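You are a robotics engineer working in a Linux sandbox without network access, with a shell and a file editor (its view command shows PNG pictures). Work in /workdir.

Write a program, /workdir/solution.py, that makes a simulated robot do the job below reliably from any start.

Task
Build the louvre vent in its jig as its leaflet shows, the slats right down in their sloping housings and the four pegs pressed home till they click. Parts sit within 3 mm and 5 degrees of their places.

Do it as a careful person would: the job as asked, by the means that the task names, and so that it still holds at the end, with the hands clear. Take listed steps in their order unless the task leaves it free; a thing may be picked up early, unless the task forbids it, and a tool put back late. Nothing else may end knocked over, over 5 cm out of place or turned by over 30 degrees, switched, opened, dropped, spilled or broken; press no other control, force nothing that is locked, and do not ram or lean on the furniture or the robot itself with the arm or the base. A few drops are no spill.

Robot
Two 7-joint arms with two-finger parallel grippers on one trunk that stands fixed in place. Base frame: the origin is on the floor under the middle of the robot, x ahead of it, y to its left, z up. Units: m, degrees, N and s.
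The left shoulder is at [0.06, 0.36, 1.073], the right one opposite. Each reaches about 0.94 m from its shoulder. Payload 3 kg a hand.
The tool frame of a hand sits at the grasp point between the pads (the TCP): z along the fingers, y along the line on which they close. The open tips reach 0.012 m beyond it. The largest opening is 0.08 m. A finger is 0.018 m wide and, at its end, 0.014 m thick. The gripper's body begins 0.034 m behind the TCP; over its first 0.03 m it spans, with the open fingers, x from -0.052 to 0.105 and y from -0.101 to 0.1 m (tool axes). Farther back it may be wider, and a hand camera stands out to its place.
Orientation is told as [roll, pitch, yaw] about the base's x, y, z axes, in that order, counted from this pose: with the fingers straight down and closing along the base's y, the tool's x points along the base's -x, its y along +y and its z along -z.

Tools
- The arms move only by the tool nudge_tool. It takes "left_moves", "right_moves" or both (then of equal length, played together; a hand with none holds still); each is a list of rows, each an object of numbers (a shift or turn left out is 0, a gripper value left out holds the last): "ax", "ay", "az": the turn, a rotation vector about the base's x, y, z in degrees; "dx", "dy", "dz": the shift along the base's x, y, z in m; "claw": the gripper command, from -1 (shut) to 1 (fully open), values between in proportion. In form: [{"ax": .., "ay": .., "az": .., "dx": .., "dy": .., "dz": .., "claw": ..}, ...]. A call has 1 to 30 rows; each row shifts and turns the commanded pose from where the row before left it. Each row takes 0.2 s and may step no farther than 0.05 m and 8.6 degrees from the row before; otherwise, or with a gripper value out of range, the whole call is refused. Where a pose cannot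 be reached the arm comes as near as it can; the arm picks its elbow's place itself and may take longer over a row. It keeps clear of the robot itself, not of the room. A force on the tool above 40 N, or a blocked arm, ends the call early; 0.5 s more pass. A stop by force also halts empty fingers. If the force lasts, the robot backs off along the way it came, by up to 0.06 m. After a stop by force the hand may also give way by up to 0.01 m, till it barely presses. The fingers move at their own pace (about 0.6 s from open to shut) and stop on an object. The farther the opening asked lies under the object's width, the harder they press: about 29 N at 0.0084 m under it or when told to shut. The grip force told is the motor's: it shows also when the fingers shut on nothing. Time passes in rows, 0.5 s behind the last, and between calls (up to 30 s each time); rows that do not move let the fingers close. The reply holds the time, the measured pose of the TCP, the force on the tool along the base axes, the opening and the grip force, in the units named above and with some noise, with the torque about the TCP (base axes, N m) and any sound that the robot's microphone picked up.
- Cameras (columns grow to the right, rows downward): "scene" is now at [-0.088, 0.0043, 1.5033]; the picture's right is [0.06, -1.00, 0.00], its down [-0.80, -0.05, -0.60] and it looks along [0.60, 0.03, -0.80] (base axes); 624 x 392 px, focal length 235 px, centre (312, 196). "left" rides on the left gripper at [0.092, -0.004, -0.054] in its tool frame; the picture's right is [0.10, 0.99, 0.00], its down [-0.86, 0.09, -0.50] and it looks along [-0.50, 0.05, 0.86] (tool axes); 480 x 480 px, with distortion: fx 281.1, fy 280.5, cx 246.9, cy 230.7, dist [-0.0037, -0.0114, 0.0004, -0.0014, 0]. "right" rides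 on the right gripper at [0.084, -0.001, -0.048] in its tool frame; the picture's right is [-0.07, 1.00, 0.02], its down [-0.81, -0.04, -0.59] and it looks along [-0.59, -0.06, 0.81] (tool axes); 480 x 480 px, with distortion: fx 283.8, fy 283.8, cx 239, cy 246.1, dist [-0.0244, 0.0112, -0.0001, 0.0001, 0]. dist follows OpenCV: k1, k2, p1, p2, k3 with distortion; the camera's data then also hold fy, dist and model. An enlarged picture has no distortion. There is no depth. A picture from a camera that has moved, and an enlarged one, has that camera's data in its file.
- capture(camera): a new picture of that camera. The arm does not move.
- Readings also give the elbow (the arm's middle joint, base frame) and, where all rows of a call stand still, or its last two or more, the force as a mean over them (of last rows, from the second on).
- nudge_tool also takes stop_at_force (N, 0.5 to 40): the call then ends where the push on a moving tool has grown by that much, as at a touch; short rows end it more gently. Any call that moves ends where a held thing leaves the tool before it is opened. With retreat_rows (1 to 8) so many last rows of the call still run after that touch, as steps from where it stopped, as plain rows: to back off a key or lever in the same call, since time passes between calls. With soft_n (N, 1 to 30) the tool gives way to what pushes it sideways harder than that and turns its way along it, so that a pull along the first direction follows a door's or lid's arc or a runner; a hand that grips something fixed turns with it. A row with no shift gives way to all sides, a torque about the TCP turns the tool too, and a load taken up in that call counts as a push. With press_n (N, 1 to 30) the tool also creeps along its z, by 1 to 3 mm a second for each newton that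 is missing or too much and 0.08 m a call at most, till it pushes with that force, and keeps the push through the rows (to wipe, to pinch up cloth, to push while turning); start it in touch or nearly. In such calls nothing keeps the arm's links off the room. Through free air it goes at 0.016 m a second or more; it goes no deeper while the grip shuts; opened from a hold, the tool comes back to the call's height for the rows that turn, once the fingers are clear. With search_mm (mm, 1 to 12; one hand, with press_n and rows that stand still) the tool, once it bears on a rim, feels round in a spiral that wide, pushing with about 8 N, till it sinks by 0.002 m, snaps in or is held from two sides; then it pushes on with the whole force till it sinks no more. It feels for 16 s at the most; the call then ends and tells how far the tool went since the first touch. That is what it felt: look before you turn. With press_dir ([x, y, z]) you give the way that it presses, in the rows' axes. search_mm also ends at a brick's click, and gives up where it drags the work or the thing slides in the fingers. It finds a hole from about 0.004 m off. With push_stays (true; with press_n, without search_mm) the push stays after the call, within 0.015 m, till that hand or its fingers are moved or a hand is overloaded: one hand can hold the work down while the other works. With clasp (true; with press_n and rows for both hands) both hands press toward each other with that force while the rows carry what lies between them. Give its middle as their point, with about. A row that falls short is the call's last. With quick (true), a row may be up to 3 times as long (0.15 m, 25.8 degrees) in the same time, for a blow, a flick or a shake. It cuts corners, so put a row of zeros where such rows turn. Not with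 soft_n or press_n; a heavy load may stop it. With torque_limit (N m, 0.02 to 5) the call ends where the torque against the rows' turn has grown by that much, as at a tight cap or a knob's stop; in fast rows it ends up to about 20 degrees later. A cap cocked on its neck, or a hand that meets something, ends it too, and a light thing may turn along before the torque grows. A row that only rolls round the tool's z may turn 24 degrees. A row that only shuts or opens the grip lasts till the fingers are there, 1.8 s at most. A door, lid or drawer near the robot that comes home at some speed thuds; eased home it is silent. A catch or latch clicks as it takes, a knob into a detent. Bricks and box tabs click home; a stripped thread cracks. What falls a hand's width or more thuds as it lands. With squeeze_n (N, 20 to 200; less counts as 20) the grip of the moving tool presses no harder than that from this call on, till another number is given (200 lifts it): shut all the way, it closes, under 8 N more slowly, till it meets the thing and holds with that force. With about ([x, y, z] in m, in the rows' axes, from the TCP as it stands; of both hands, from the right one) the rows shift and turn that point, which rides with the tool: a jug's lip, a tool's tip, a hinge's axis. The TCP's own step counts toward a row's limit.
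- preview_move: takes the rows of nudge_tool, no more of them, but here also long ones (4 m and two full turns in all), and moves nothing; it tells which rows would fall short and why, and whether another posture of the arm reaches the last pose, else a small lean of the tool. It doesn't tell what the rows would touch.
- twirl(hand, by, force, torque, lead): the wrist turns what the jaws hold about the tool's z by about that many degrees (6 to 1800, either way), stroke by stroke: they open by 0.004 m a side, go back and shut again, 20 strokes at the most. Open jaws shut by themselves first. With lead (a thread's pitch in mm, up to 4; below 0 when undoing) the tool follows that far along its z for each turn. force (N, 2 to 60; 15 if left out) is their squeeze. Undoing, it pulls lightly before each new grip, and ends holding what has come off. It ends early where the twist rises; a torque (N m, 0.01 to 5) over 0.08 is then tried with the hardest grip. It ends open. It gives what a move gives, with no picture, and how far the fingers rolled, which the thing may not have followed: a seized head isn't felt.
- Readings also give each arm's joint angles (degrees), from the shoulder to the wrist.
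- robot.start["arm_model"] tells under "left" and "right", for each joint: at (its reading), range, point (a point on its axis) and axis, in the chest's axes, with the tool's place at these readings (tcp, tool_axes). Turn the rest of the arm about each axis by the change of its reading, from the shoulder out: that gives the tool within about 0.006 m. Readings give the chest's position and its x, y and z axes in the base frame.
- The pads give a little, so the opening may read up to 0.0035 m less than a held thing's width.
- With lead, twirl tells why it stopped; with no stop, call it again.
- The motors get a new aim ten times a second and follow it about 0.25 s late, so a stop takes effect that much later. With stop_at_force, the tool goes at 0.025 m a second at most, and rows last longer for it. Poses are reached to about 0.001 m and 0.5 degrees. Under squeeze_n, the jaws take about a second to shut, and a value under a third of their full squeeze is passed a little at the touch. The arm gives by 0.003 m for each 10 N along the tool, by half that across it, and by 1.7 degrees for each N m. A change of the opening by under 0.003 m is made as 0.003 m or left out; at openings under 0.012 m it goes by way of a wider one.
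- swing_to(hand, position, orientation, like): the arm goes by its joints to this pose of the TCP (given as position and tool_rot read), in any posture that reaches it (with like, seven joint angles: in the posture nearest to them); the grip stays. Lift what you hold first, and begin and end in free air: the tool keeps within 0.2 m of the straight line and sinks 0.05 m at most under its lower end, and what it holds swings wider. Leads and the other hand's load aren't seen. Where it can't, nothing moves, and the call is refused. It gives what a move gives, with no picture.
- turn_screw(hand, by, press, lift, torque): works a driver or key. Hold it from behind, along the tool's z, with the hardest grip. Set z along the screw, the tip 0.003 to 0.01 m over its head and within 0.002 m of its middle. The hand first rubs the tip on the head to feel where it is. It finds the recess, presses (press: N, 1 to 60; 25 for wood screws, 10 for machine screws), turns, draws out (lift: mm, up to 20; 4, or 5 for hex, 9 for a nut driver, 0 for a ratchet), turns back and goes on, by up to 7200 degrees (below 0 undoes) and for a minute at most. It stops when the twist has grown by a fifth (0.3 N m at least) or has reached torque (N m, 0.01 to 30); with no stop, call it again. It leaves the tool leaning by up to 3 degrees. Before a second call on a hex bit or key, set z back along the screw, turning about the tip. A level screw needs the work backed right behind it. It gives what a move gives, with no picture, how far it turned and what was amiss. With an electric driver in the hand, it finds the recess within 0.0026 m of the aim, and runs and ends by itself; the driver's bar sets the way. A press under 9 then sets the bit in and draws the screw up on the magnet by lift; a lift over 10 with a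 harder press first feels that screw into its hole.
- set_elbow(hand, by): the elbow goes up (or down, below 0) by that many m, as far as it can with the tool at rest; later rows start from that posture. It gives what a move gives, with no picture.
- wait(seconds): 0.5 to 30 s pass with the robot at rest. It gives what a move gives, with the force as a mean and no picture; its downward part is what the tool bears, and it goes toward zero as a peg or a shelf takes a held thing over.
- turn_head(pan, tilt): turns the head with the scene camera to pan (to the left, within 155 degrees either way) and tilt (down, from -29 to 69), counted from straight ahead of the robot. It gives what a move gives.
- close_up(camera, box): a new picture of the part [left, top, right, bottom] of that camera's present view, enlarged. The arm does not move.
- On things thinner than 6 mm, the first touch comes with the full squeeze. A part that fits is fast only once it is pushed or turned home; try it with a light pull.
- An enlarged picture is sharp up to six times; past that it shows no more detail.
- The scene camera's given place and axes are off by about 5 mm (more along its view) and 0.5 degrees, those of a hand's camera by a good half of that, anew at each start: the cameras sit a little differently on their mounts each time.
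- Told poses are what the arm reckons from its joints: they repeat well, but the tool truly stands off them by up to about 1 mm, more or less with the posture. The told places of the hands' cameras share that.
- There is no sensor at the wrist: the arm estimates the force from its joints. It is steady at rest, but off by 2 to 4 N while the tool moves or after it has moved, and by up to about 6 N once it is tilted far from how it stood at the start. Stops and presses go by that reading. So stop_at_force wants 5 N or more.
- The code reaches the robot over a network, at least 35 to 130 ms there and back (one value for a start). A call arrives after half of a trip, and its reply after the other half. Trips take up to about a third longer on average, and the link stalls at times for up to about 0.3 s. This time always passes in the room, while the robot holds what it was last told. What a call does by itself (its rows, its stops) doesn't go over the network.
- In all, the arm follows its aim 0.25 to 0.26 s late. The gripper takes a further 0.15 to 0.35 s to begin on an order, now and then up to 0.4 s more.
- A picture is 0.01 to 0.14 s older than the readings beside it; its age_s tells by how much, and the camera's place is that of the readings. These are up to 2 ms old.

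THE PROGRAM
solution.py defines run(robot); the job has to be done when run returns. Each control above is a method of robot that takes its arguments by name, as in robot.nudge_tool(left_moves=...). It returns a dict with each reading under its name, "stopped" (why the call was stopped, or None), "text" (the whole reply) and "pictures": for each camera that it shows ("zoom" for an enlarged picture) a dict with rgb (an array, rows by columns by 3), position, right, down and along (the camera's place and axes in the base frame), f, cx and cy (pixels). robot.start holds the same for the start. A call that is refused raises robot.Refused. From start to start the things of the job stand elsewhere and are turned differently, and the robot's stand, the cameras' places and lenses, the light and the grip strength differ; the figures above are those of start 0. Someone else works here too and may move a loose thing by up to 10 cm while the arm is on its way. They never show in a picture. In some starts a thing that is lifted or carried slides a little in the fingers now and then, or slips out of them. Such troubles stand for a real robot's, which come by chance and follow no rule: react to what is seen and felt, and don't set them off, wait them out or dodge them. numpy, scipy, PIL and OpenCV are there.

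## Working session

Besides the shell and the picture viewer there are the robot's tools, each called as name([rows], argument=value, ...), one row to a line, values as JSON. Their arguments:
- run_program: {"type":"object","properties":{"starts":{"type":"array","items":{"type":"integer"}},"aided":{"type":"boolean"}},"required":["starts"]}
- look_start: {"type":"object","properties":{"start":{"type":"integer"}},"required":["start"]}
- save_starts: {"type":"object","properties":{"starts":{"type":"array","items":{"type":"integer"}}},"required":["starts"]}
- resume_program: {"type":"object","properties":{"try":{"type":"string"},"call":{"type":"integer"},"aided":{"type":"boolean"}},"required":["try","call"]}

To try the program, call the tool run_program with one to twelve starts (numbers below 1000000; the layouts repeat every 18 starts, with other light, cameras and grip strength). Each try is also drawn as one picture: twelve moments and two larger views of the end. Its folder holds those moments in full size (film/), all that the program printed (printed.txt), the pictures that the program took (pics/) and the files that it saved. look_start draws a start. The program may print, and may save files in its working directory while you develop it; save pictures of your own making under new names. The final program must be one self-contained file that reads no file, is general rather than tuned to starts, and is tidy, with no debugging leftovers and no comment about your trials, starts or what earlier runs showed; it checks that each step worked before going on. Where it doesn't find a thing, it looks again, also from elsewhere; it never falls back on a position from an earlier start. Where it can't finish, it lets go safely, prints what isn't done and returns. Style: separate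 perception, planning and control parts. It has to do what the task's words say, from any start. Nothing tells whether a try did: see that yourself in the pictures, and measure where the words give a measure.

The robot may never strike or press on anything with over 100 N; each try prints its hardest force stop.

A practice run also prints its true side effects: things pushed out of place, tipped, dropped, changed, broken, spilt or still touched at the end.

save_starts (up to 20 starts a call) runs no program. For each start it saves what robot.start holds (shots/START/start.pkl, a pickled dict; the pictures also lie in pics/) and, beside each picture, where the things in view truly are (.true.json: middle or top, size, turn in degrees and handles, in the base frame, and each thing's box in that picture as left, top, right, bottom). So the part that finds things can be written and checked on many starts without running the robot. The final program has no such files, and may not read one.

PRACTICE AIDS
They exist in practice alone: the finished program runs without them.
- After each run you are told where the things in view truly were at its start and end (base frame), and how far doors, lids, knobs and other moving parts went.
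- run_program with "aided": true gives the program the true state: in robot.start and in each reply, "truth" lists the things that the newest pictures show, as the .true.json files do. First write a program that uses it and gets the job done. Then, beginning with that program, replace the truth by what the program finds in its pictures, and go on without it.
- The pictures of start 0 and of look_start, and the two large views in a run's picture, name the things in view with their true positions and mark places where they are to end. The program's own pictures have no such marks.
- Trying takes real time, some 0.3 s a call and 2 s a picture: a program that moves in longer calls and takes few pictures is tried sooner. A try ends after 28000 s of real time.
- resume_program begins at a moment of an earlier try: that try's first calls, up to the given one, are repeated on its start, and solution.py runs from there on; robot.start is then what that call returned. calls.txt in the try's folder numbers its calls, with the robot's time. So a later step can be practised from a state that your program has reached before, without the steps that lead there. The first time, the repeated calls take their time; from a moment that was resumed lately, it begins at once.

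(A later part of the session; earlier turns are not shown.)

```bash
cd /workdir && cat dev/src/a_geometry.py dev/src/b_shapes.py
```

```text
"""Builds the louvre vent in its jig: two stiles, four slats, two rails, four pegs.

The file has five parts: geometry (shapes of the things), perception (finding them in pictures),
planning (grips, postures and free paths), control (moving the arms) and the job itself.
Poses are 4 x 4 matrices in the base frame, in m; shapes are drawn in mm and scaled to the kit at hand.
"""
import itertools
from collections import Counter
from dataclasses import dataclass
from functools import cached_property

import cv2
import numpy as np
from scipy.ndimage import binary_opening
from scipy.spatial.transform import Rotation

# ======================================================================================================
# Geometry
# ======================================================================================================

MM = 0.001
X, Y, Z = np.eye(3)


def frame(rotation=None, origin=(0, 0, 0)):
    pose = np.eye(4)
    if rotation is not None:
        pose[:3, :3] = rotation
    pose[:3, 3] = origin
    return pose


def shift(vector):
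    return frame(None, vector)


def turn(axis, degrees):
    return frame(cv2.Rodrigues(np.asarray(axis, float) * np.radians(degrees))[0])


def twist(values):
    """The pose for three shifts and a rotation vector."""
    return frame(cv2.Rodrigues(np.array(values[3:6], float))[0], values[:3])


def planar(values):
    """Poses for rows of x, y and a turn about z in radians."""
    poses = np.tile(np.eye(4), (len(values), 1, 1))
    poses[:, :3, :3], poses[:, :2, 3] = about_z(values[:, 2]), values[:, :2]
    return poses


def shifted(pose, vectors):
    poses = np.tile(pose, (len(vectors), 1, 1))
    poses[:, :3, 3] += vectors
    return poses


def spin(angles, first, second):
    """Rotation matrices that turn axis `first` toward axis `second`."""
    matrices = np.zeros(np.shape(angles) + (3, 3))
    matrices[..., 3 - first - second, 3 - first - second] = 1
    matrices[..., first, first] = matrices[..., second, second] = np.cos(angles)
    matrices[..., second, first] = np.sin(angles)
    matrices[..., first, second] = -np.sin(angles)
    return matrices


def about_z(angles):
    return spin(angles, 0, 1)


def about_y(angles):
    return spin(angles, 2, 0)


def inverse(pose):
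    return np.linalg.inv(pose)


def apply(pose, points):
    return np.asarray(points) @ pose[:3, :3].T + pose[:3, 3]


def unit(vectors):
    return vectors / (np.linalg.norm(vectors, axis=-1, keepdims=True) + 1e-12)


def dot(a, b):
    return (a * b).sum(-1)


def rotation_between(a, b):
    """The rotation vector, in base axes, that turns pose a like pose b."""
    return Rotation.from_matrix(b[:3, :3] @ a[:3, :3].T).as_rotvec()


def distance(a, b):
    return float(np.linalg.norm(a[:3, 3] - b[:3, 3]))


def angle(a, b):
    return float(np.degrees(np.linalg.norm(rotation_between(a, b))))


def heading(vector):
    return float(np.degrees(np.arctan2(vector[1], vector[0])))


class Boxes:
    """A set of oriented boxes."""

    def __init__(self, poses=(), halves=()):
        self.poses = np.reshape(poses, (-1, 4, 4))
        self.halves = np.reshape(halves, (-1, 3))

    @classmethod
    def spanning(cls, *corner_pairs, scale=1.0):
        pairs = np.array(corner_pairs, float) * scale
        return cls([shift(middle) for middle in pairs.mean(1)], np.abs(pairs[:, 1] - pairs[:, 0]) / 2)

    def __add__(self, other):
        return Boxes(np.concatenate([self.poses, other.poses]), np.concatenate([self.halves, other.halves]))

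    def moved(self, pose):
        return Boxes(pose @ self.poses, self.halves)

    def __getitem__(self, chosen):
        return Boxes(self.poses[chosen], self.halves[chosen])

    def near(self, point, reach):
        local = ((point - self.poses[:, :3, 3])[:, :, None] * self.poses[:, :3, :3]).sum(1)
        return self[np.linalg.norm(np.maximum(np.abs(local) - self.halves, 0), axis=1) < reach]

    def grown(self, margin):
        return Boxes(self.poses, self.halves + margin)

    def corners(self):
        local = self.halves[:, None] * np.array(list(itertools.product((-1, 1), repeat=3)))
        return local @ self.poses[:, :3, :3].transpose(0, 2, 1) + self.poses[:, None, :3, 3]

    def distance_to(self, points):
        """Signed distance from each point to the nearest box."""
        flat = np.reshape(points, (-1, 3))
        over = np.abs((flat[None] - self.poses[:, None, :3, 3]) @ self.poses[:, :3, :3]) - self.halves[:, None]
        signed = np.linalg.norm(np.maximum(over, 0), axis=2) + np.minimum(over.max(2), 0)
        return signed.min(0, initial=1.0).reshape(np.shape(points)[:-1])

    def hide(self, points, eye):
        """Which of the points lie behind a box, seen from the eye."""
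        start = (points[None] - self.poses[:, None, :3, 3]) @ self.poses[:, :3, :3]
        ray = (eye - points)[None] @ self.poses[:, :3, :3] + 1e-12
        low, high = (-self.halves[:, None] - start) / ray, (self.halves[:, None] - start) / ray
        enter, leave = np.minimum(low, high).max(2), np.maximum(low, high).min(2)
        return ((enter < leave) & (leave > 0) & (enter < 1)).any(0)

    def gaps(self, poses, others, far=0.03):
        """For each pose of these boxes, the gap to the nearest of the others (by separating axes)."""
        placed = np.reshape(poses, (-1, 1, 4, 4)) @ self.poses
        result = np.full(len(placed), far)
        centres = placed[..., :3, 3].reshape(-1, 3)
        radii = np.tile(np.linalg.norm(self.halves, axis=1), len(placed))
        for other, half in zip(others.poses, others.halves):
            local = (centres - other[:3, 3]) @ other[:3, :3]
            near = np.flatnonzero(np.linalg.norm(np.maximum(np.abs(local) - half, 0), axis=1) < radii + far)
            if not len(near):
                continue
            which, box = np.divmod(near, len(self.poses))
            own = placed[which, box, :3, :3].transpose(0, 2, 1) @ other[:3, :3]
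            offset, size = local[near], self.halves[box]
            gap = np.maximum((np.abs(offset) - half - (np.abs(own) * size[..., None]).sum(1)).max(1),
                             (np.abs(dot(own, offset[:, None])) - size - np.abs(own) @ half).max(1))
            close = gap < far
            axes = np.cross(own[close][:, :, None], np.eye(3)).reshape(-1, 9, 3)
            axes = unit(axes + 1e-9)
            reach = dot(np.abs(axes @ own[close].transpose(0, 2, 1)), size[close][:, None]) + np.abs(axes) @ half
            across = (np.abs(dot(axes, offset[close][:, None])) - reach).max(1)
            np.minimum.at(result, which[close], np.maximum(gap[close], across))
        return result

RIDGE, NOOK, CURVE = (1, 2), (2, 2), (1, 1)    # an edge shows when so many of its two faces do, from .. to
SLOPE = 40.0                                   # of the housings, in degrees from upright
HOUSING_PITCH = 33.0
STILE_X, RAIL_Y, BOARD = 69.0, 89.0, 12.0      # the seats in the jig, and the thickness of its board
RACK = 5.0                                     # how high the slats stand in their rack
BLOCK_HOLES = (-60, -20, 20, 60)
TIP = 0.012                                    # from the TCP to the fingertips
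BENCH_TOP = Boxes.spanning(((-0.32, -0.237, -0.05), (0.9, 0.34, 0)))                   # in the jig's frame
BENCH_BACK = Boxes.spanning(((-0.32, 0.32, 0), (0.9, 0.36, 0.29)), ((-0.305, 0.305, 0), (-0.253, 0.345, 1.1)),
                            ((0.39, 0.11, 0), (0.9, 0.33, 0.29)))                      # board, post, next leaflet
TRUNK = Boxes.spanning(((-0.3, -0.5, 0.6), (0.18, 0.5, 0.745)), ((-0.3, -0.12, 0.7), (-0.02, 0.12, 1.62)))


class Shape:
    """One kind of thing: points on its edges, boxes that fill it, and the ways it rests on the bench."""

    def __init__(self, name, scale, solid, period=180):
        self.name, self.unit, self.period = name, scale * MM, period
        self.solid = Boxes.spanning(*solid, scale=self.unit)
        self.core = self.solid.grown(-0.5 * MM)
        self.half = np.ptp(self.solid.corners().reshape(-1, 3), axis=0) / 2
        self.points, self.directions = np.zeros((2, 0, 3))
        self.normals, self.kinds = np.zeros((0, 2, 3)), np.zeros((0, 2))
        self.rests = [shift(-Z * self.solid.corners()[..., 2].min())]
        self.odd_rests = []

    def add(self, points, direction, normals, kind=RIDGE):
        count = len(points)
        self.points = np.vstack([self.points, np.multiply(points, self.unit)])
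        self.directions = np.vstack([self.directions, np.tile(unit(direction), (count, 1))])
        self.normals = np.vstack([self.normals, np.tile(normals, (count, 1, 1))])
        self.kinds = np.vstack([self.kinds, np.tile(kind, (count, 1))])

    def line(self, start, end, normals, kind=RIDGE, least=1):
        span = np.subtract(end, start)
        count = max(int(np.linalg.norm(span) ** 0.62), least)
        self.add(start + np.outer((np.arange(count) + 0.7) / (count + 0.4), span), span, normals, kind)

    def hole(self, centre, radius, normal=Z):
        for degrees in range(0, 360, 36):
            outward, along = turn(Z, degrees)[:3, :2].T
            self.add([centre + radius * outward], along, (normal, normal))

    def prism(self, outline, across, half_length, least=1):
        """Edges of an outline, given anticlockwise as (across, up), drawn out to both sides."""
        corners = np.array([across * a + Z * up for a, up in outline])
        axis = np.cross(across, Z)
        sides = np.roll(corners, -1, 0) - corners
        normals = unit(np.cross(sides, axis))
        for i, corner in enumerate(corners):
            kind = RIDGE if sides[i] @ normals[i - 1] < 0 else NOOK
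            self.line(corner - axis * half_length, corner + axis * half_length, (normals[i - 1], normals[i]), kind)
            for end in (axis, -axis):
                start = corner + end * half_length
                self.line(start, start + sides[i], (normals[i], end), RIDGE, least)

    def lathe(self, outline, facets=20):
        """The silhouette of an outline, given upward as (radius, height), turned about z."""
        corners = np.array([X * radius + Z * up for radius, up in outline])
        normals = np.vstack([-Z, unit(np.cross(np.diff(corners, axis=0), -Y)), Z])
        for degrees in np.arange(facets) * 360 / facets:
            before, here, after = (turn(Z, degrees + k * 180 / facets) for k in (-1, 0, 1))
            for i, corner in enumerate(apply(here, corners)):
                if np.cross(normals[i], normals[i + 1]) @ Y < -0.5:
                    self.add([corner], here[:3, 1], apply(here, normals[i:i + 2]), CURVE)
                if i and abs(normals[i, 2]) < 0.5:
                    self.line(apply(here, corners[i - 1]), corner,
                              (apply(before, normals[i]), apply(after, normals[i])), CURVE, 4)

    def cut(self, boxes):
        """Drops the edge points that lie inside the boxes."""
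        keep = boxes.distance_to(self.points) > 0
        for name in ('points', 'directions', 'normals', 'kinds'):
            setattr(self, name, getattr(self, name)[keep])

    def may_tip(self, axis, angles=(90, -90, 180)):
        for degrees in angles:
            tipped = turn(axis, degrees)
            self.odd_rests.append(shift(Z * (np.abs(tipped[2, :3]) @ self.half)) @ tipped)

    def facing(self, eyes, chosen=slice(None)):
        """For eyes given in the shape's frame: which of the chosen edge points can show."""
        points, normals, kinds = self.points[chosen], self.normals[chosen], self.kinds[chosen]
        grazing = 0.08 * (kinds[:, 1] - 1) * np.linalg.norm(eyes, axis=-1, keepdims=True)
        faces = sum((eyes @ normals[:, i].T - dot(points, normals[:, i]) > grazing).astype(np.int8) for i in (0, 1))
        return (faces >= kinds[:, 0]) & (faces <= kinds[:, 1])


def jig_shape(scale):
    """The jig, with its origin on the bench; its y points to the leaflet."""
    fences = [(side * across, *size) for side in (1, -1) for across, *size in
              ((X, 80.5, 94.5, 60, 10), (X, 43.5, 57.5, 60, 5), (Y, 100.5, 112.5, 80, 10))]
    solid = [((-95.8, -113.8, 0), (95.8, 113.8, BOARD))]
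    for across, near, far, half, height in fences:
        along = np.cross(across, Z) * half
        solid += [(across * (near + inset) - along, across * (far - inset) + along + Z * (BOARD + height - drop))
                  for inset, drop in ((0, 3), (2, 0))]
    shape = Shape('jig', scale, solid)
    shape.prism([(-95.8, 0), (95.8, 0), (95.8, BOARD), (-95.8, BOARD)], X, 113.8)
    for across, near, far, half, height in fences:
        top = BOARD + height
        shape.prism([(near, BOARD), (far, BOARD), (far, top - 3), (far - 2, top), (near + 2, top), (near, top - 3)],
                    across, half)
    for y in (-45, 45):
        shape.hole(Y * y + Z * BOARD, 3.3)
    return shape


def stile_shape(name, scale, inward):
    """A stile along y, with its housings open toward x = inward."""
    shape = Shape(name, scale, [((-11, -100, -20), (11, 100, 0)), ((-11, -77.5, -20), (11, 77.5, 20))], 360)
    shape.prism([(-100, -20), (100, -20), (100, 0), (77.5, 0), (77.5, 20), (-77.5, 20), (-77.5, 0), (-100, 0)], Y, 11)
    across, up = turn(X, SLOPE)[:3, 1:3].T
    face, half_mouth = X * inward, Y * 4.5 / across[1]
    for k in range(4):
        mouth = face * 11 + Y * (k * HOUSING_PITCH - 63.8) + Z * 20
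        floor = mouth - up * 40.75
        shape.cut(Boxes.spanning((mouth - half_mouth - X - Z, mouth + half_mouth + X + Z), scale=shape.unit))
        shape.line(mouth - face * 12 - half_mouth, mouth - face * 12 + half_mouth, (Z, Z))
        shape.line(floor - across * 4.5, floor + across * 4.5, (face, face))
        for side in (1, -1):
            lip = mouth + side * half_mouth
            shape.line(lip, lip - face * 12, (Z, Z))
            shape.line(lip, floor + side * across * 4.5, (face, face))
    for end in (1, -1):
        shape.hole(Y * end * RAIL_Y, 4.25)
        shape.hole(Y * end * RAIL_Y - Z * 20, 4.25, -Z)
    shape.may_tip(Y)
    return shape


def rail_shape(scale):
    shape = Shape('rail', scale, [((-80, -11, 0), (80, 11, 20)), ((-57.5, -11, -20), (57.5, 11, 20))])
    shape.prism([(-57.5, -20), (57.5, -20), (57.5, 0), (80, 0), (80, 20), (-80, 20), (-80, 0), (-57.5, 0)], X, 11)
    for end in (1, -1):
        shape.hole(X * end * STILE_X + Z * 20, 4.3)
        shape.hole(X * end * STILE_X, 4.3, -Z)
    shape.may_tip(X)
    return shape


def slat_shape(scale):
    shape = Shape('slat', scale, [((-69, -4, -18.5), (69, 4, 18.5))])
    shape.prism([(-3.92, -18.4), (3.92, -18.4), (3.92, 18.4), (-3.92, 18.4)], Y, 68.9, least=7)
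    shape.rests.insert(0, shift(Z * RACK * shape.unit) @ shape.rests[0])
    shape.may_tip(X, (90,))
    return shape


def peg_shape(scale):
    """A peg along z, head up."""
    shape = Shape('peg', scale, [((-7, -7, 11), (7, 7, 25)), ((-4, -4, -25), (4, 4, 11))], 360)
    shape.lathe([(2.4, -25), (4, -20), (4, 11), (7, 11), (7, 23), (5.5, 25)])
    core = Boxes.spanning(((-4.8, -4.8, 11.3), (4.8, 4.8, 23)), ((-2.7, -2.7, -20), (2.7, 2.7, 12)), scale=shape.unit)
    shape.core = core + core.moved(turn(Z, 30)) + core.moved(turn(Z, 60))
    shape.rests = [shift(Z * 5.9 * shape.unit) @ turn(Y, 84.5)]
    shape.may_tip(X, (180,))
    return shape


def block_shape(scale):
    """The block with four holes that pegs can stand in."""
    shape = Shape('block', scale, [((-75, -13, -19), (75, 13, 19))])
    shape.prism([(-13, -19), (13, -19), (13, 19), (-13, 19)], Y, 75)
    for x in BLOCK_HOLES:
        shape.hole(X * x + Z * 19, 4.6)
    return shape


def leaflet_shape(half_length):
    """The leaflet leaning on its stand, with its origin in the middle of its foot."""
    shape = Shape('leaflet', 1.0, [((-half_length, 0, 0), (half_length, 20, 320))])
    lean = turn(X, -30)
    shape.solid, shape.core = shape.solid.grown(2.5 * MM).moved(lean), shape.core.moved(lean)
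    face = (-lean[:3, 1], -lean[:3, 1])
    for end in (X, -X):
        shape.line(end * 110, end * half_length, face)
        shape.line(end * half_length, end * half_length + lean[:3, 2] * 200, face)
    return shape


def joined_shape(members):
    """One shape from pairs of a shape and its pose."""
    whole = Shape('assembly', 1.0, [(-Z, Z)])
    whole.core = sum((shape.core.moved(pose) for shape, pose in members), Boxes())
    whole.points = np.vstack([apply(pose, shape.points) for shape, pose in members])
    whole.directions = np.vstack([shape.directions @ pose[:3, :3].T for shape, pose in members])
    whole.normals = np.vstack([shape.normals @ pose[:3, :3].T for shape, pose in members])
    whole.kinds = np.vstack([shape.kinds for shape, _ in members])
    return whole


def hand_boxes(opening, camera):
    """The gripper with its camera, in the tool frame."""
    half = opening / MM / 2
    spans = [((-48, -48, -170), (48, 48, -100)), ((30, -18, -110), (105, 18, -62)), ((-52, -30, -100), (0, 30, -45)),
             ((-32, -101, -100), (32, 101, -41)), ((-22, -92, -41), (22, 92, -34))]
    for side in (1, -1):
        spans += [((-width, side * half, back), (width, side * (half + thickness), front))
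                  for width, thickness, back, front in ((9, 14.5, -6, TIP / MM), (9, 19, -12, -6), (10, 23.5, -24, -12),
                                                        (11, 27, -36, -24))]
    return Boxes.spanning(*spans, scale=MM) + Boxes.spanning(((-22, -22, -30), (22, 22, 4)), scale=MM).moved(camera)
```

```bash
cd /workdir && cat dev/src/g_job.py
```

```text
# ======================================================================================================
# The job
# ======================================================================================================

# How far a held part may have slid along and down the fingers (mm) and swivelled between them (degrees)
STEADY = 0.1, 0.1, 0.1
CARRIED = STEADY, (1, 3, 0.1), (12, 5, 8)
LEVELLED = (0.4, 0.5, 0.15), (3, 0.5, 0.15)
CAUGHT = STEADY, (0.3, 0.3, 16)


class Builder:
    """Works through the leaflet's steps, checking each part before it goes on to the next."""

    def __init__(self, robot):
        self.rig = Rig(robot)
        self.arms = self.rig.arms
        self.bench = self.planner = None
        self.move = self.held = None        # the move under way, and its part's pose in the tool frame

    # ---- finding the work

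    def get_ready(self):
        rise = [{'dz': 0.02}] * 11
        self.rig.call('nudge_tool', left_moves=rise, right_moves=rise)
        self.bench = self.find_bench()
        self.planner = Planner(self.bench, self.arms)
        for arm in self.arms:
            arm.parking = arm.joints
        for arm in self.arms:
            arm.parking = self.planner.parking(arm)
            self.travel(arm, arm.parking)
        middle = self.bench.jig.pose[:3, 3]
        first, second = sorted(self.arms, key=lambda arm: np.linalg.norm(arm.kinematics.shoulder - middle))
        self.bench.set_jig(*self.calibrate(first, np.r_[doubt(15, 15, 20, 0.01, 2), 0.04]))
        self.calibrate(second, np.r_[doubt(0.7, 0.7, 0.7, 0.01, 0.1), 0.001])
        self.survey()

    def find_bench(self):
        """Finds the jig with the head camera, roughly: the bench's height is left to the hands' cameras."""
        for height in (0.72, 0.68, 0.76):
            region = Boxes.spanning(((0.3, -0.55, height), (1.0, 0.55, height))).corners()
            found = []
            for pose in find_jig(self.rig.look(region, 450), height):
                view = self.rig.look(jig_shape(1.15).solid.moved(pose).corners(), 1000)
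                found += [locate(view, jig_shape(scale), pose, doubt(6, 6, 0.1, 0.001, 2))
                          for scale in np.arange(0.9, 1.11, 0.015)]
                best = max(found, key=lambda seen: seen.score)
                if best.score > 0.6:
                    bench = Bench(best.pose, best.shape.unit / MM)
                    bench.find_leaflet(view)
                    return bench
        raise Setback('the jig is nowhere to be seen')

    def calibrate(self, arm, doubts):
        """Looks at the jig from several sides to learn how the hand's camera sits. Returns the jig's pose and scale."""
        jig, postures, views = self.bench.jig, [], []
        for reach, around, pitches in ((0.19, 0, (0, 8)), (0.36, 90, (-25, -10, 20)), (0.18, 180, (0, 8, 20)),
                                       (0.36, 180, (35, 25)), (0.22, 270, (30, 20)), (0.27, 0, (-28, -20))):
            cost, joints = self.planner.viewpoint(arm, apply(jig.pose, (0, -0.02, 0.012)), reach,
                                                  range(around - 30, around + 31, 15), pitches)
            postures += [joints] if np.isfinite(cost) else []
        for joints in sorted(postures, key=lambda joints: joints[6]):
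            self.bring(arm, joints)
            views.append(arm.look(jig.solid.grown(0.015).corners()))
        if len(views) < 2:
            return jig.pose, self.bench.scale
        pose, scale, mount, score = calibrate(views, jig.pose, self.bench.scale, doubts, doubt(3, 3, 8, 0.35, 0.35))
        if score < 0.5:
            raise Setback(f"the {arm.side} hand's camera doesn't make out the jig")
        arm.mount = mount
        return pose, scale

    def survey(self, tipped=False):
        """Takes stock of the bench with the head camera."""
        for arm in self.arms:
            self.park(arm)
        bench = self.bench
        area = Boxes.spanning(((-0.32, -0.24, 0), (0.42, 0.2, 0.05))).moved(bench.jig.pose)
        view = self.rig.look(area.corners(), 1250)
        if not bench.loose and not bench.placed():
            *_, mount, score = calibrate([view], bench.jig.pose, bench.scale, np.full(7, 1e-5), doubt(5, 5, 14, 0.5, 0.5))
            self.rig.head_mount, view.pose = mount, view.told @ mount
        bench.find_leaflet(view)
        bench.take_in(view, tipped=tipped)
        bench.map_clutter(view, anew=True)

    def look_over(self, target):
        """Takes stock of the bench round a point, from above, with the hand that gets there more easily."""
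        options = [(*self.planner.viewpoint(arm, target, 0.25, range(0, 360, 30), (0, 15, 30)), arm) for arm in self.arms]
        cost, joints, arm = min(options, key=lambda option: option[0])
        if np.isfinite(cost):
            arm.open(WIDE)
            self.bring(arm, joints)
            view = arm.look()
            self.bench.take_in(view, arm.fingers(), tipped=True)
            self.bench.map_clutter(view, arm.fingers())

    def look_closer(self, seats):
        """Searches the bench with the hands' cameras, till no part for these seats is missing."""
        for x, y in ((0.21, -0.12), (0.22, 0.01), (0.05, -0.15), (0, 0), (-0.18, -0.12), (-0.2, 0.05)):
            if any(self.bench.missing()[seat.shape] for seat in seats):
                self.look_over(apply(self.bench.jig.pose, (x, y, 0)))

    # ---- getting about

    def travel(self, arm, joints):
        load = arm.hand() + (self.move.thing.shape.solid.moved(self.held) if self.move and self.move.arm is arm else Boxes())
        for stop in self.planner.route(arm, joints, load):
            arm.swing(arm.joints, stop)

    def park(self, arm):
        if arm.at_work:
            self.travel(arm, arm.parking)
            arm.at_work = False

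    def bring(self, arm, joints, way_out=Z):
        self.park(self.planner.other(arm))
        arm.at_work, arm.way_out = True, way_out
        self.travel(arm, joints)

    # ---- handling parts

    def come_over(self, move):
        """Looks at the part from just above it. Returns the tool pose to come down to."""
        arm, thing, bench = move.arm, move.thing, self.bench
        self.bring(arm, move.over_part)
        arm.open(WIDE)
        seen = bench.check(arm.look(thing.solid.grown(0.025).corners()), thing, arm.fingers(), 6)
        if seen.score < 0.6:
            bench.loose.remove(thing)
            bench.mistaken.append(thing)
            raise Setback(f'the {thing.shape.name} is not where it was seen')
        thing.pose = seen.pose
        return thing.pose @ move.grip.approach.pose

    def drag(self, move):
        """Draws a part along the bench under the shut fingertips."""
        arm, stroke = move.arm, (move.landing.pose - move.thing.pose)[:3, 3]
        goal = self.come_over(move)
        arm.shut()
        arm.move(shift(Z * 8 * MM) @ goal, guard=7)
        if arm.move(shift(-Z * 5 * MM) @ goal, speed=0.008, guard=5) or distance(arm.pose, goal) > 4 * MM:
            raise Setback(f'the fingertips did not come to rest on the {move.thing.shape.name}')
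        arm.wipe(stroke, 6)
        arm.move_by(Z * HOVER)
        move.thing.pose = shift(stroke) @ move.thing.pose

    def take(self, move):
        """Grips a part and lifts it."""
        arm, thing, grip, bench = move.arm, move.thing, move.grip, self.bench
        goal = self.come_over(move)
        opening = self.planner.opening_for(arm, goal, grip.approach.width, Z, bench.obstacles([thing]))
        arm.open(opening)
        arm.move(shift(Z * (HOVER - 0.01)) @ goal)
        arrived = arm.move(shift(Z * 0.022) @ goal, guard=7) and arm.move(goal, speed=0.02, guard=6)
        if not arrived and distance(arm.pose, goal) > 2.5 * MM:
            raise Setback(f'the fingers met something on their way to the {thing.shape.name}')
        arm.shut()
        if not arm.holds(grip):
            arm.open(opening)
            raise Setback(f'the fingers did not get the {thing.shape.name}')
        self.move, self.held = move, grip.centred(inverse(arm.pose) @ thing.pose)
        bench.loose.remove(thing)
        if not arm.move_by(Z * HOVER, guard=32) or not arm.holds(grip):
            raise Setback(f'the {thing.shape.name} did not come up freely')

    def follow_part(self, slacks, lead=0.15):
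        """Checks how the part sits in the fingers: (view, whether it was made out).

        Each slack allows it more play than the one before, and counts only if it then fits better by `lead`.
        """
        arm, shape = self.move.arm, self.move.thing.shape
        view = arm.look(shape.solid.grown(0.045).moved(arm.pose @ self.held).corners() if shape.name == 'peg' else None)
        if not arm.holds(self.move.grip):
            raise Setback(f'the {shape.name} has left the fingers')
        pads, cover = arm.pose @ shift(Z * TIP / 3) @ turn(X, 90), arm.fingers() + self.bench.cover()
        guess, bar, made_out = arm.pose @ self.held, 0.4, False
        if shape.name == 'peg' and abs(unit(view.eye - guess[:3, 3]) @ guess[:3, 2]) > 0.9:
            return view, False
        for along, down, swivel in slacks:
            seen = locate(view, shape, guess, doubt(along, down, 0.2, 0.2, swivel), cover, pads, 1.2 * MM)
            LOGS.append(round(seen.score * 100))
            if seen.score > bar:
                self.held, made_out = inverse(arm.pose) @ seen.pose, True
                bar = seen.score + lead
            bar = max(bar, 0.6)
        return view, made_out

    def sight(self, slacks, lead=0.15):
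        """Measures the held part and its seat. Returns how the seat has shifted for this arm."""
        arm, seat = self.move.arm, self.move.landing.seat
        view, made_out = self.follow_part(slacks, lead)
        if not made_out and seat.shape.name != 'peg':
            raise Setback(f"the {seat.shape.name} can't be made out in the fingers")
        cover = arm.fingers() + seat.shape.solid.grown(MM).moved(arm.pose @ self.held)
        return self.bench.anchor(view, cover) @ self.bench.play_of(seat, view, cover)

    def tool_for(self, drift, travel, aside=(0, 0, 0)):
        """The tool pose that holds the part so far before the end of its way."""
        landing = self.move.landing
        return drift @ shift(landing.way * (travel - landing.rise) + aside) @ landing.pose @ inverse(self.held)

    def let_go(self):
        arm, thing, landing = self.move.arm, self.move.thing, self.move.landing
        thing.pose = shift(-landing.way * landing.rise) @ landing.pose
        arm.open(self.planner.opening_for(arm, arm.pose, self.move.grip.width, landing.way, self.bench.obstacles()))
        self.move = self.held = None
        if landing.seat:
            landing.seat.thing = thing
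        else:
            self.bench.loose.append(thing)
        arm.move_by(landing.way * (landing.hover - landing.rise))

    def put_down(self):
        """Sets the held part on a free spot of the bench."""
        arm = self.move.arm
        self.bring(arm, self.move.over_landing)
        self.follow_part(CARRIED)
        arm.move(self.tool_for(np.eye(4), HOVER - 0.01), guard=7)
        if arm.move(self.tool_for(np.eye(4), 8 * MM), guard=7):
            arm.move(self.tool_for(np.eye(4), -1.5 * MM), speed=0.008, guard=5)
        self.let_go()

    def level(self, drift):
        """Rests the held slat on both stiles, next to its housings: that squares it in the fingers."""
        arm, landing = self.move.arm, self.move.landing
        depth, aside = landing.seat.depth, self.bench.jig.pose[:3, :3] @ landing.seat.open_side * -3.3 * MM
        arm.move(self.tool_for(drift, depth + 9 * MM, aside), guard=8)
        if arm.move(self.tool_for(drift, depth - 10 * MM, aside), speed=0.008, guard=10.01):
            raise Setback('the slat did not come to rest on the stiles')
        resting = self.tool_for(drift, depth, aside) @ self.held
        lengthwise = (inverse(resting) @ arm.pose @ self.held)[0, 3]
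        self.held = self.move.grip.centred(inverse(arm.pose) @ resting @ shift(X * lengthwise))
        arm.move_by(landing.way * 7 * MM)

    def lag(self, drift, travel):
        """How far the held part's worst corner is from where it should be, so far before the end of its way."""
        seat, wanted = self.move.landing.seat, self.tool_for(drift, travel) @ self.held
        return max(seat.misfit(seat.pose @ inverse(wanted) @ self.move.arm.pose @ self.held))

    def carry(self):
        """Brings the held part before its seat, by another way if it has slid far. Returns the seat's shift."""
        move = self.move
        self.bring(move.arm, move.over_landing, move.landing.way)
        drift = self.sight(CARRIED)
        slid = self.held @ move.grip.pose
        if distance(slid, np.eye(4)) > 8 * MM or angle(slid, np.eye(4)) > 7:
            onward = self.planner.move_on(move, self.held, move.landing.seat)
            if not onward:
                raise Setback(f'the {move.thing.shape.name} sits badly in the fingers')
            move.grip, move.landing, move.over_landing = onward.grip, onward.landing, onward.over_landing
            self.bring(move.arm, move.over_landing, move.landing.way)
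            drift = self.sight(CARRIED)
        return drift

    def insert(self):
        """Brings the held part into its seat: it comes in a little toward the open side, then settles."""
        drift = self.carry()
        arm, landing = self.move.arm, self.move.landing
        seat, axes = landing.seat, self.bench.jig.pose[:3, :3]
        aside, mouth = axes @ seat.open_side * 1.1 * MM, seat.depth + 4 * MM
        entered = max(seat.depth - 14 * MM, landing.rise)
        for dodge in ((0, 0), (0, 0), (1, 0), (-1, 0), (0, 1), (0, -1)):
            dodge = (axes @ seat.pose[:3, :2]) @ dodge * (2 * MM if seat.shape.name == 'peg' else MM)
            arm.move(self.tool_for(drift, mouth + 10 * MM, aside), guard=8)
            if seat.shape.name == 'slat':
                self.level(drift)
            arm.move(self.tool_for(drift, mouth, aside), guard=8)
            drift = self.sight(LEVELLED if seat.shape.name == 'slat' else CARRIED)
            arm.move(self.tool_for(drift, seat.depth + 2 * MM, aside + dodge), speed=0.012, guard=8)
            arm.move(self.tool_for(drift, seat.depth - 3 * MM, aside + dodge),
                     self.tool_for(drift, max(seat.depth - 6 * MM, entered), dodge / 2),
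                     self.tool_for(drift, entered), speed=0.012, guard=8)
            drift = self.sight(CAUGHT, 0.08)
            if self.lag(drift, entered) < min(4 * MM, seat.depth - entered - 0.8 * MM):
                arm.move(self.tool_for(drift, landing.rise), speed=0.015, guard=8)
                if seat.shape.name == 'slat':
                    drift = self.sight(CAUGHT)
                if self.lag(drift, landing.rise) < max(4 * MM, (entered - landing.rise) / 2):
                    return self.let_go()
            arm.move_by(landing.way * ((self.tool_for(drift, mouth + 10 * MM) - arm.pose)[:3, 3] @ landing.way), guard=15)
        raise Setback(f'the {seat.name} does not go in')

    def inspect(self, arm, seat):
        """Looks at a part in its seat. Returns how far it stands out, and where the arm takes the room to be."""
        bench, thing, fingers = self.bench, seat.thing, arm.fingers()
        view = arm.look(thing.solid.grown(0.045).corners())
        drift = bench.anchor(view, fingers + thing.solid, [thing])
        seen = bench.in_seat(seat, view, fingers)
        if seen.score < bench.FAINT:
            seat.thing = None
            raise Setback(f'the {seat.name} is not seen in its seat')
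        thing.pose = seen.pose
        return seat.misfit(inverse(bench.jig.pose) @ seen.pose)[0], drift

    def press_home(self, seat):
        """Presses a part to the end of its seat with the shut fingertips, and checks that it is there."""
        arm, home, before = self.planner.pressing(seat)
        way, is_peg = self.bench.jig.pose[:3, :3] @ seat.way, seat.shape.name == 'peg'
        self.bring(arm, before, way)
        arm.open(WIDE)
        out, drift = self.inspect(arm, seat)
        home, clicks = drift @ home, self.rig.clicks
        arm.shut()
        top = (seat.thing.pose - self.bench.jig.pose @ seat.pose)[:3] @ (0, 0, seat.shape.half[2], 1)
        arm.move(shift(way * 5 * MM + (top if is_peg else way * out)) @ home, guard=7)
        steps = [shift(way * max(out - 6 * MM, 0)) @ home, shift(-way * 2 * MM) @ home]
        arm.move(*steps, speed=0.012, guard=6.01)
        for force in (18, 30, 30, 30) if is_peg else (12, 12, 18):
            arm.press(force, 1.6 if is_peg else 1.0)
            felt = (arm.pose - home)[:3, 3] @ way
            LOG('  pressed', felt * 1000, arm.reading('wrist_force'), self.rig.clicks - clicks) if is_peg else 0
            if self.rig.clicks > clicks or (felt < MM and not is_peg):
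                break
        if not arm.move(shift(way * PRESS_HOVER) @ home):
            raise Setback(f'the hand did not come away from the {seat.name}')
        arm.open(WIDE)
        out, _ = self.inspect(arm, seat)
        seat.done = felt < (2.5 if self.rig.clicks > clicks else 1.5) * MM and out < 3.5 * MM
        LOG(seat.name, 'felt', round(felt * 1000, 1), 'seen', round(out * 1000, 1))
        if not seat.done:
            raise Setback(f'the {seat.name} still stands {max(felt, out) / MM:.1f} mm proud')

    # ---- the steps

    def advance(self, seats):
        """Does the next thing that brings one of these seats nearer to done."""
        begun = [seat for seat in seats if seat.thing]
        if begun:
            return self.press_home(begun[0])
        move = self.planner.next_move(seats)
        if not move:
            for thing in self.bench.parts_for(seats):
                self.look_over(thing.pose[:3, 3])
            self.look_closer(seats)
            move = self.planner.next_move(seats)
        if not move:
            raise Setback(f'there is no way to bring a part to the {seats[0].name}', weight=4)
        if not move.grip.width:
            return self.drag(move)
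        self.take(move)
        if move.landing.seat:
            self.insert()
        else:
            self.put_down()

    def free_hands(self):
        """Backs the hands out of the work and puts down what is still held: on a free spot, or where it came from."""
        for arm in self.arms:
            short = self.bench.jig.pose[2, 3] + 0.115 - arm.pose[2, 3]
            if arm.at_work and short > 0:
                arm.move_by(arm.way_out * short / arm.way_out[2], guard=15)
        move = self.move
        if move and move.arm.gap > 3 * MM:
            back = Move(0, move.arm, move.thing, move.grip, Landing(move.thing.pose, Z), move.over_part, move.over_part)
            move.grip.width = move.arm.gap + MM
            self.move = self.planner.move_on(move, self.held) or back
            self.put_down()
        self.move = self.held = None

    def recover(self, step):
        """After a setback: gets the hands clear and takes stock anew."""
        self.free_hands()
        self.survey(tipped=True)
        self.look_closer(step)

    def work_through(self, step):
        patience, upset = 4 + 2 * len(step), False
        for arm in self.arms:
            arm.handicap = 0.0
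        while seats := [seat for seat in step if not seat.done]:
            try:
                if upset:
                    self.recover(step)
                upset = False
                self.advance(seats)
            except Setback as setback:
                patience, upset = patience - setback.weight, True
                if patience < 0:
                    raise
                print(f'Trying again: {setback}.')
                LOG('#%d SETBACK' % _S['n'], setback)

    def build(self):
        self.get_ready()
        for step in self.bench.steps:
            if step is self.bench.steps[-1]:
                self.survey()
            self.look_closer(step)
            self.work_through(step)

    def wind_up(self):
        if self.planner:
            self.free_hands()
            for arm in self.arms:
                self.park(arm)


def run(robot):
    builder = Builder(robot)
    for stage in (builder.build, builder.wind_up):
        try:
            stage()
        except Setback as setback:
            print(f'Stopped: {setback}.')
    undone = [seat.name for seat in builder.bench.seats if not seat.done] if builder.bench else ['the whole vent']
    print(f"Not done: {', '.join(undone)}." if undone else 'The louvre vent is built.')
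```

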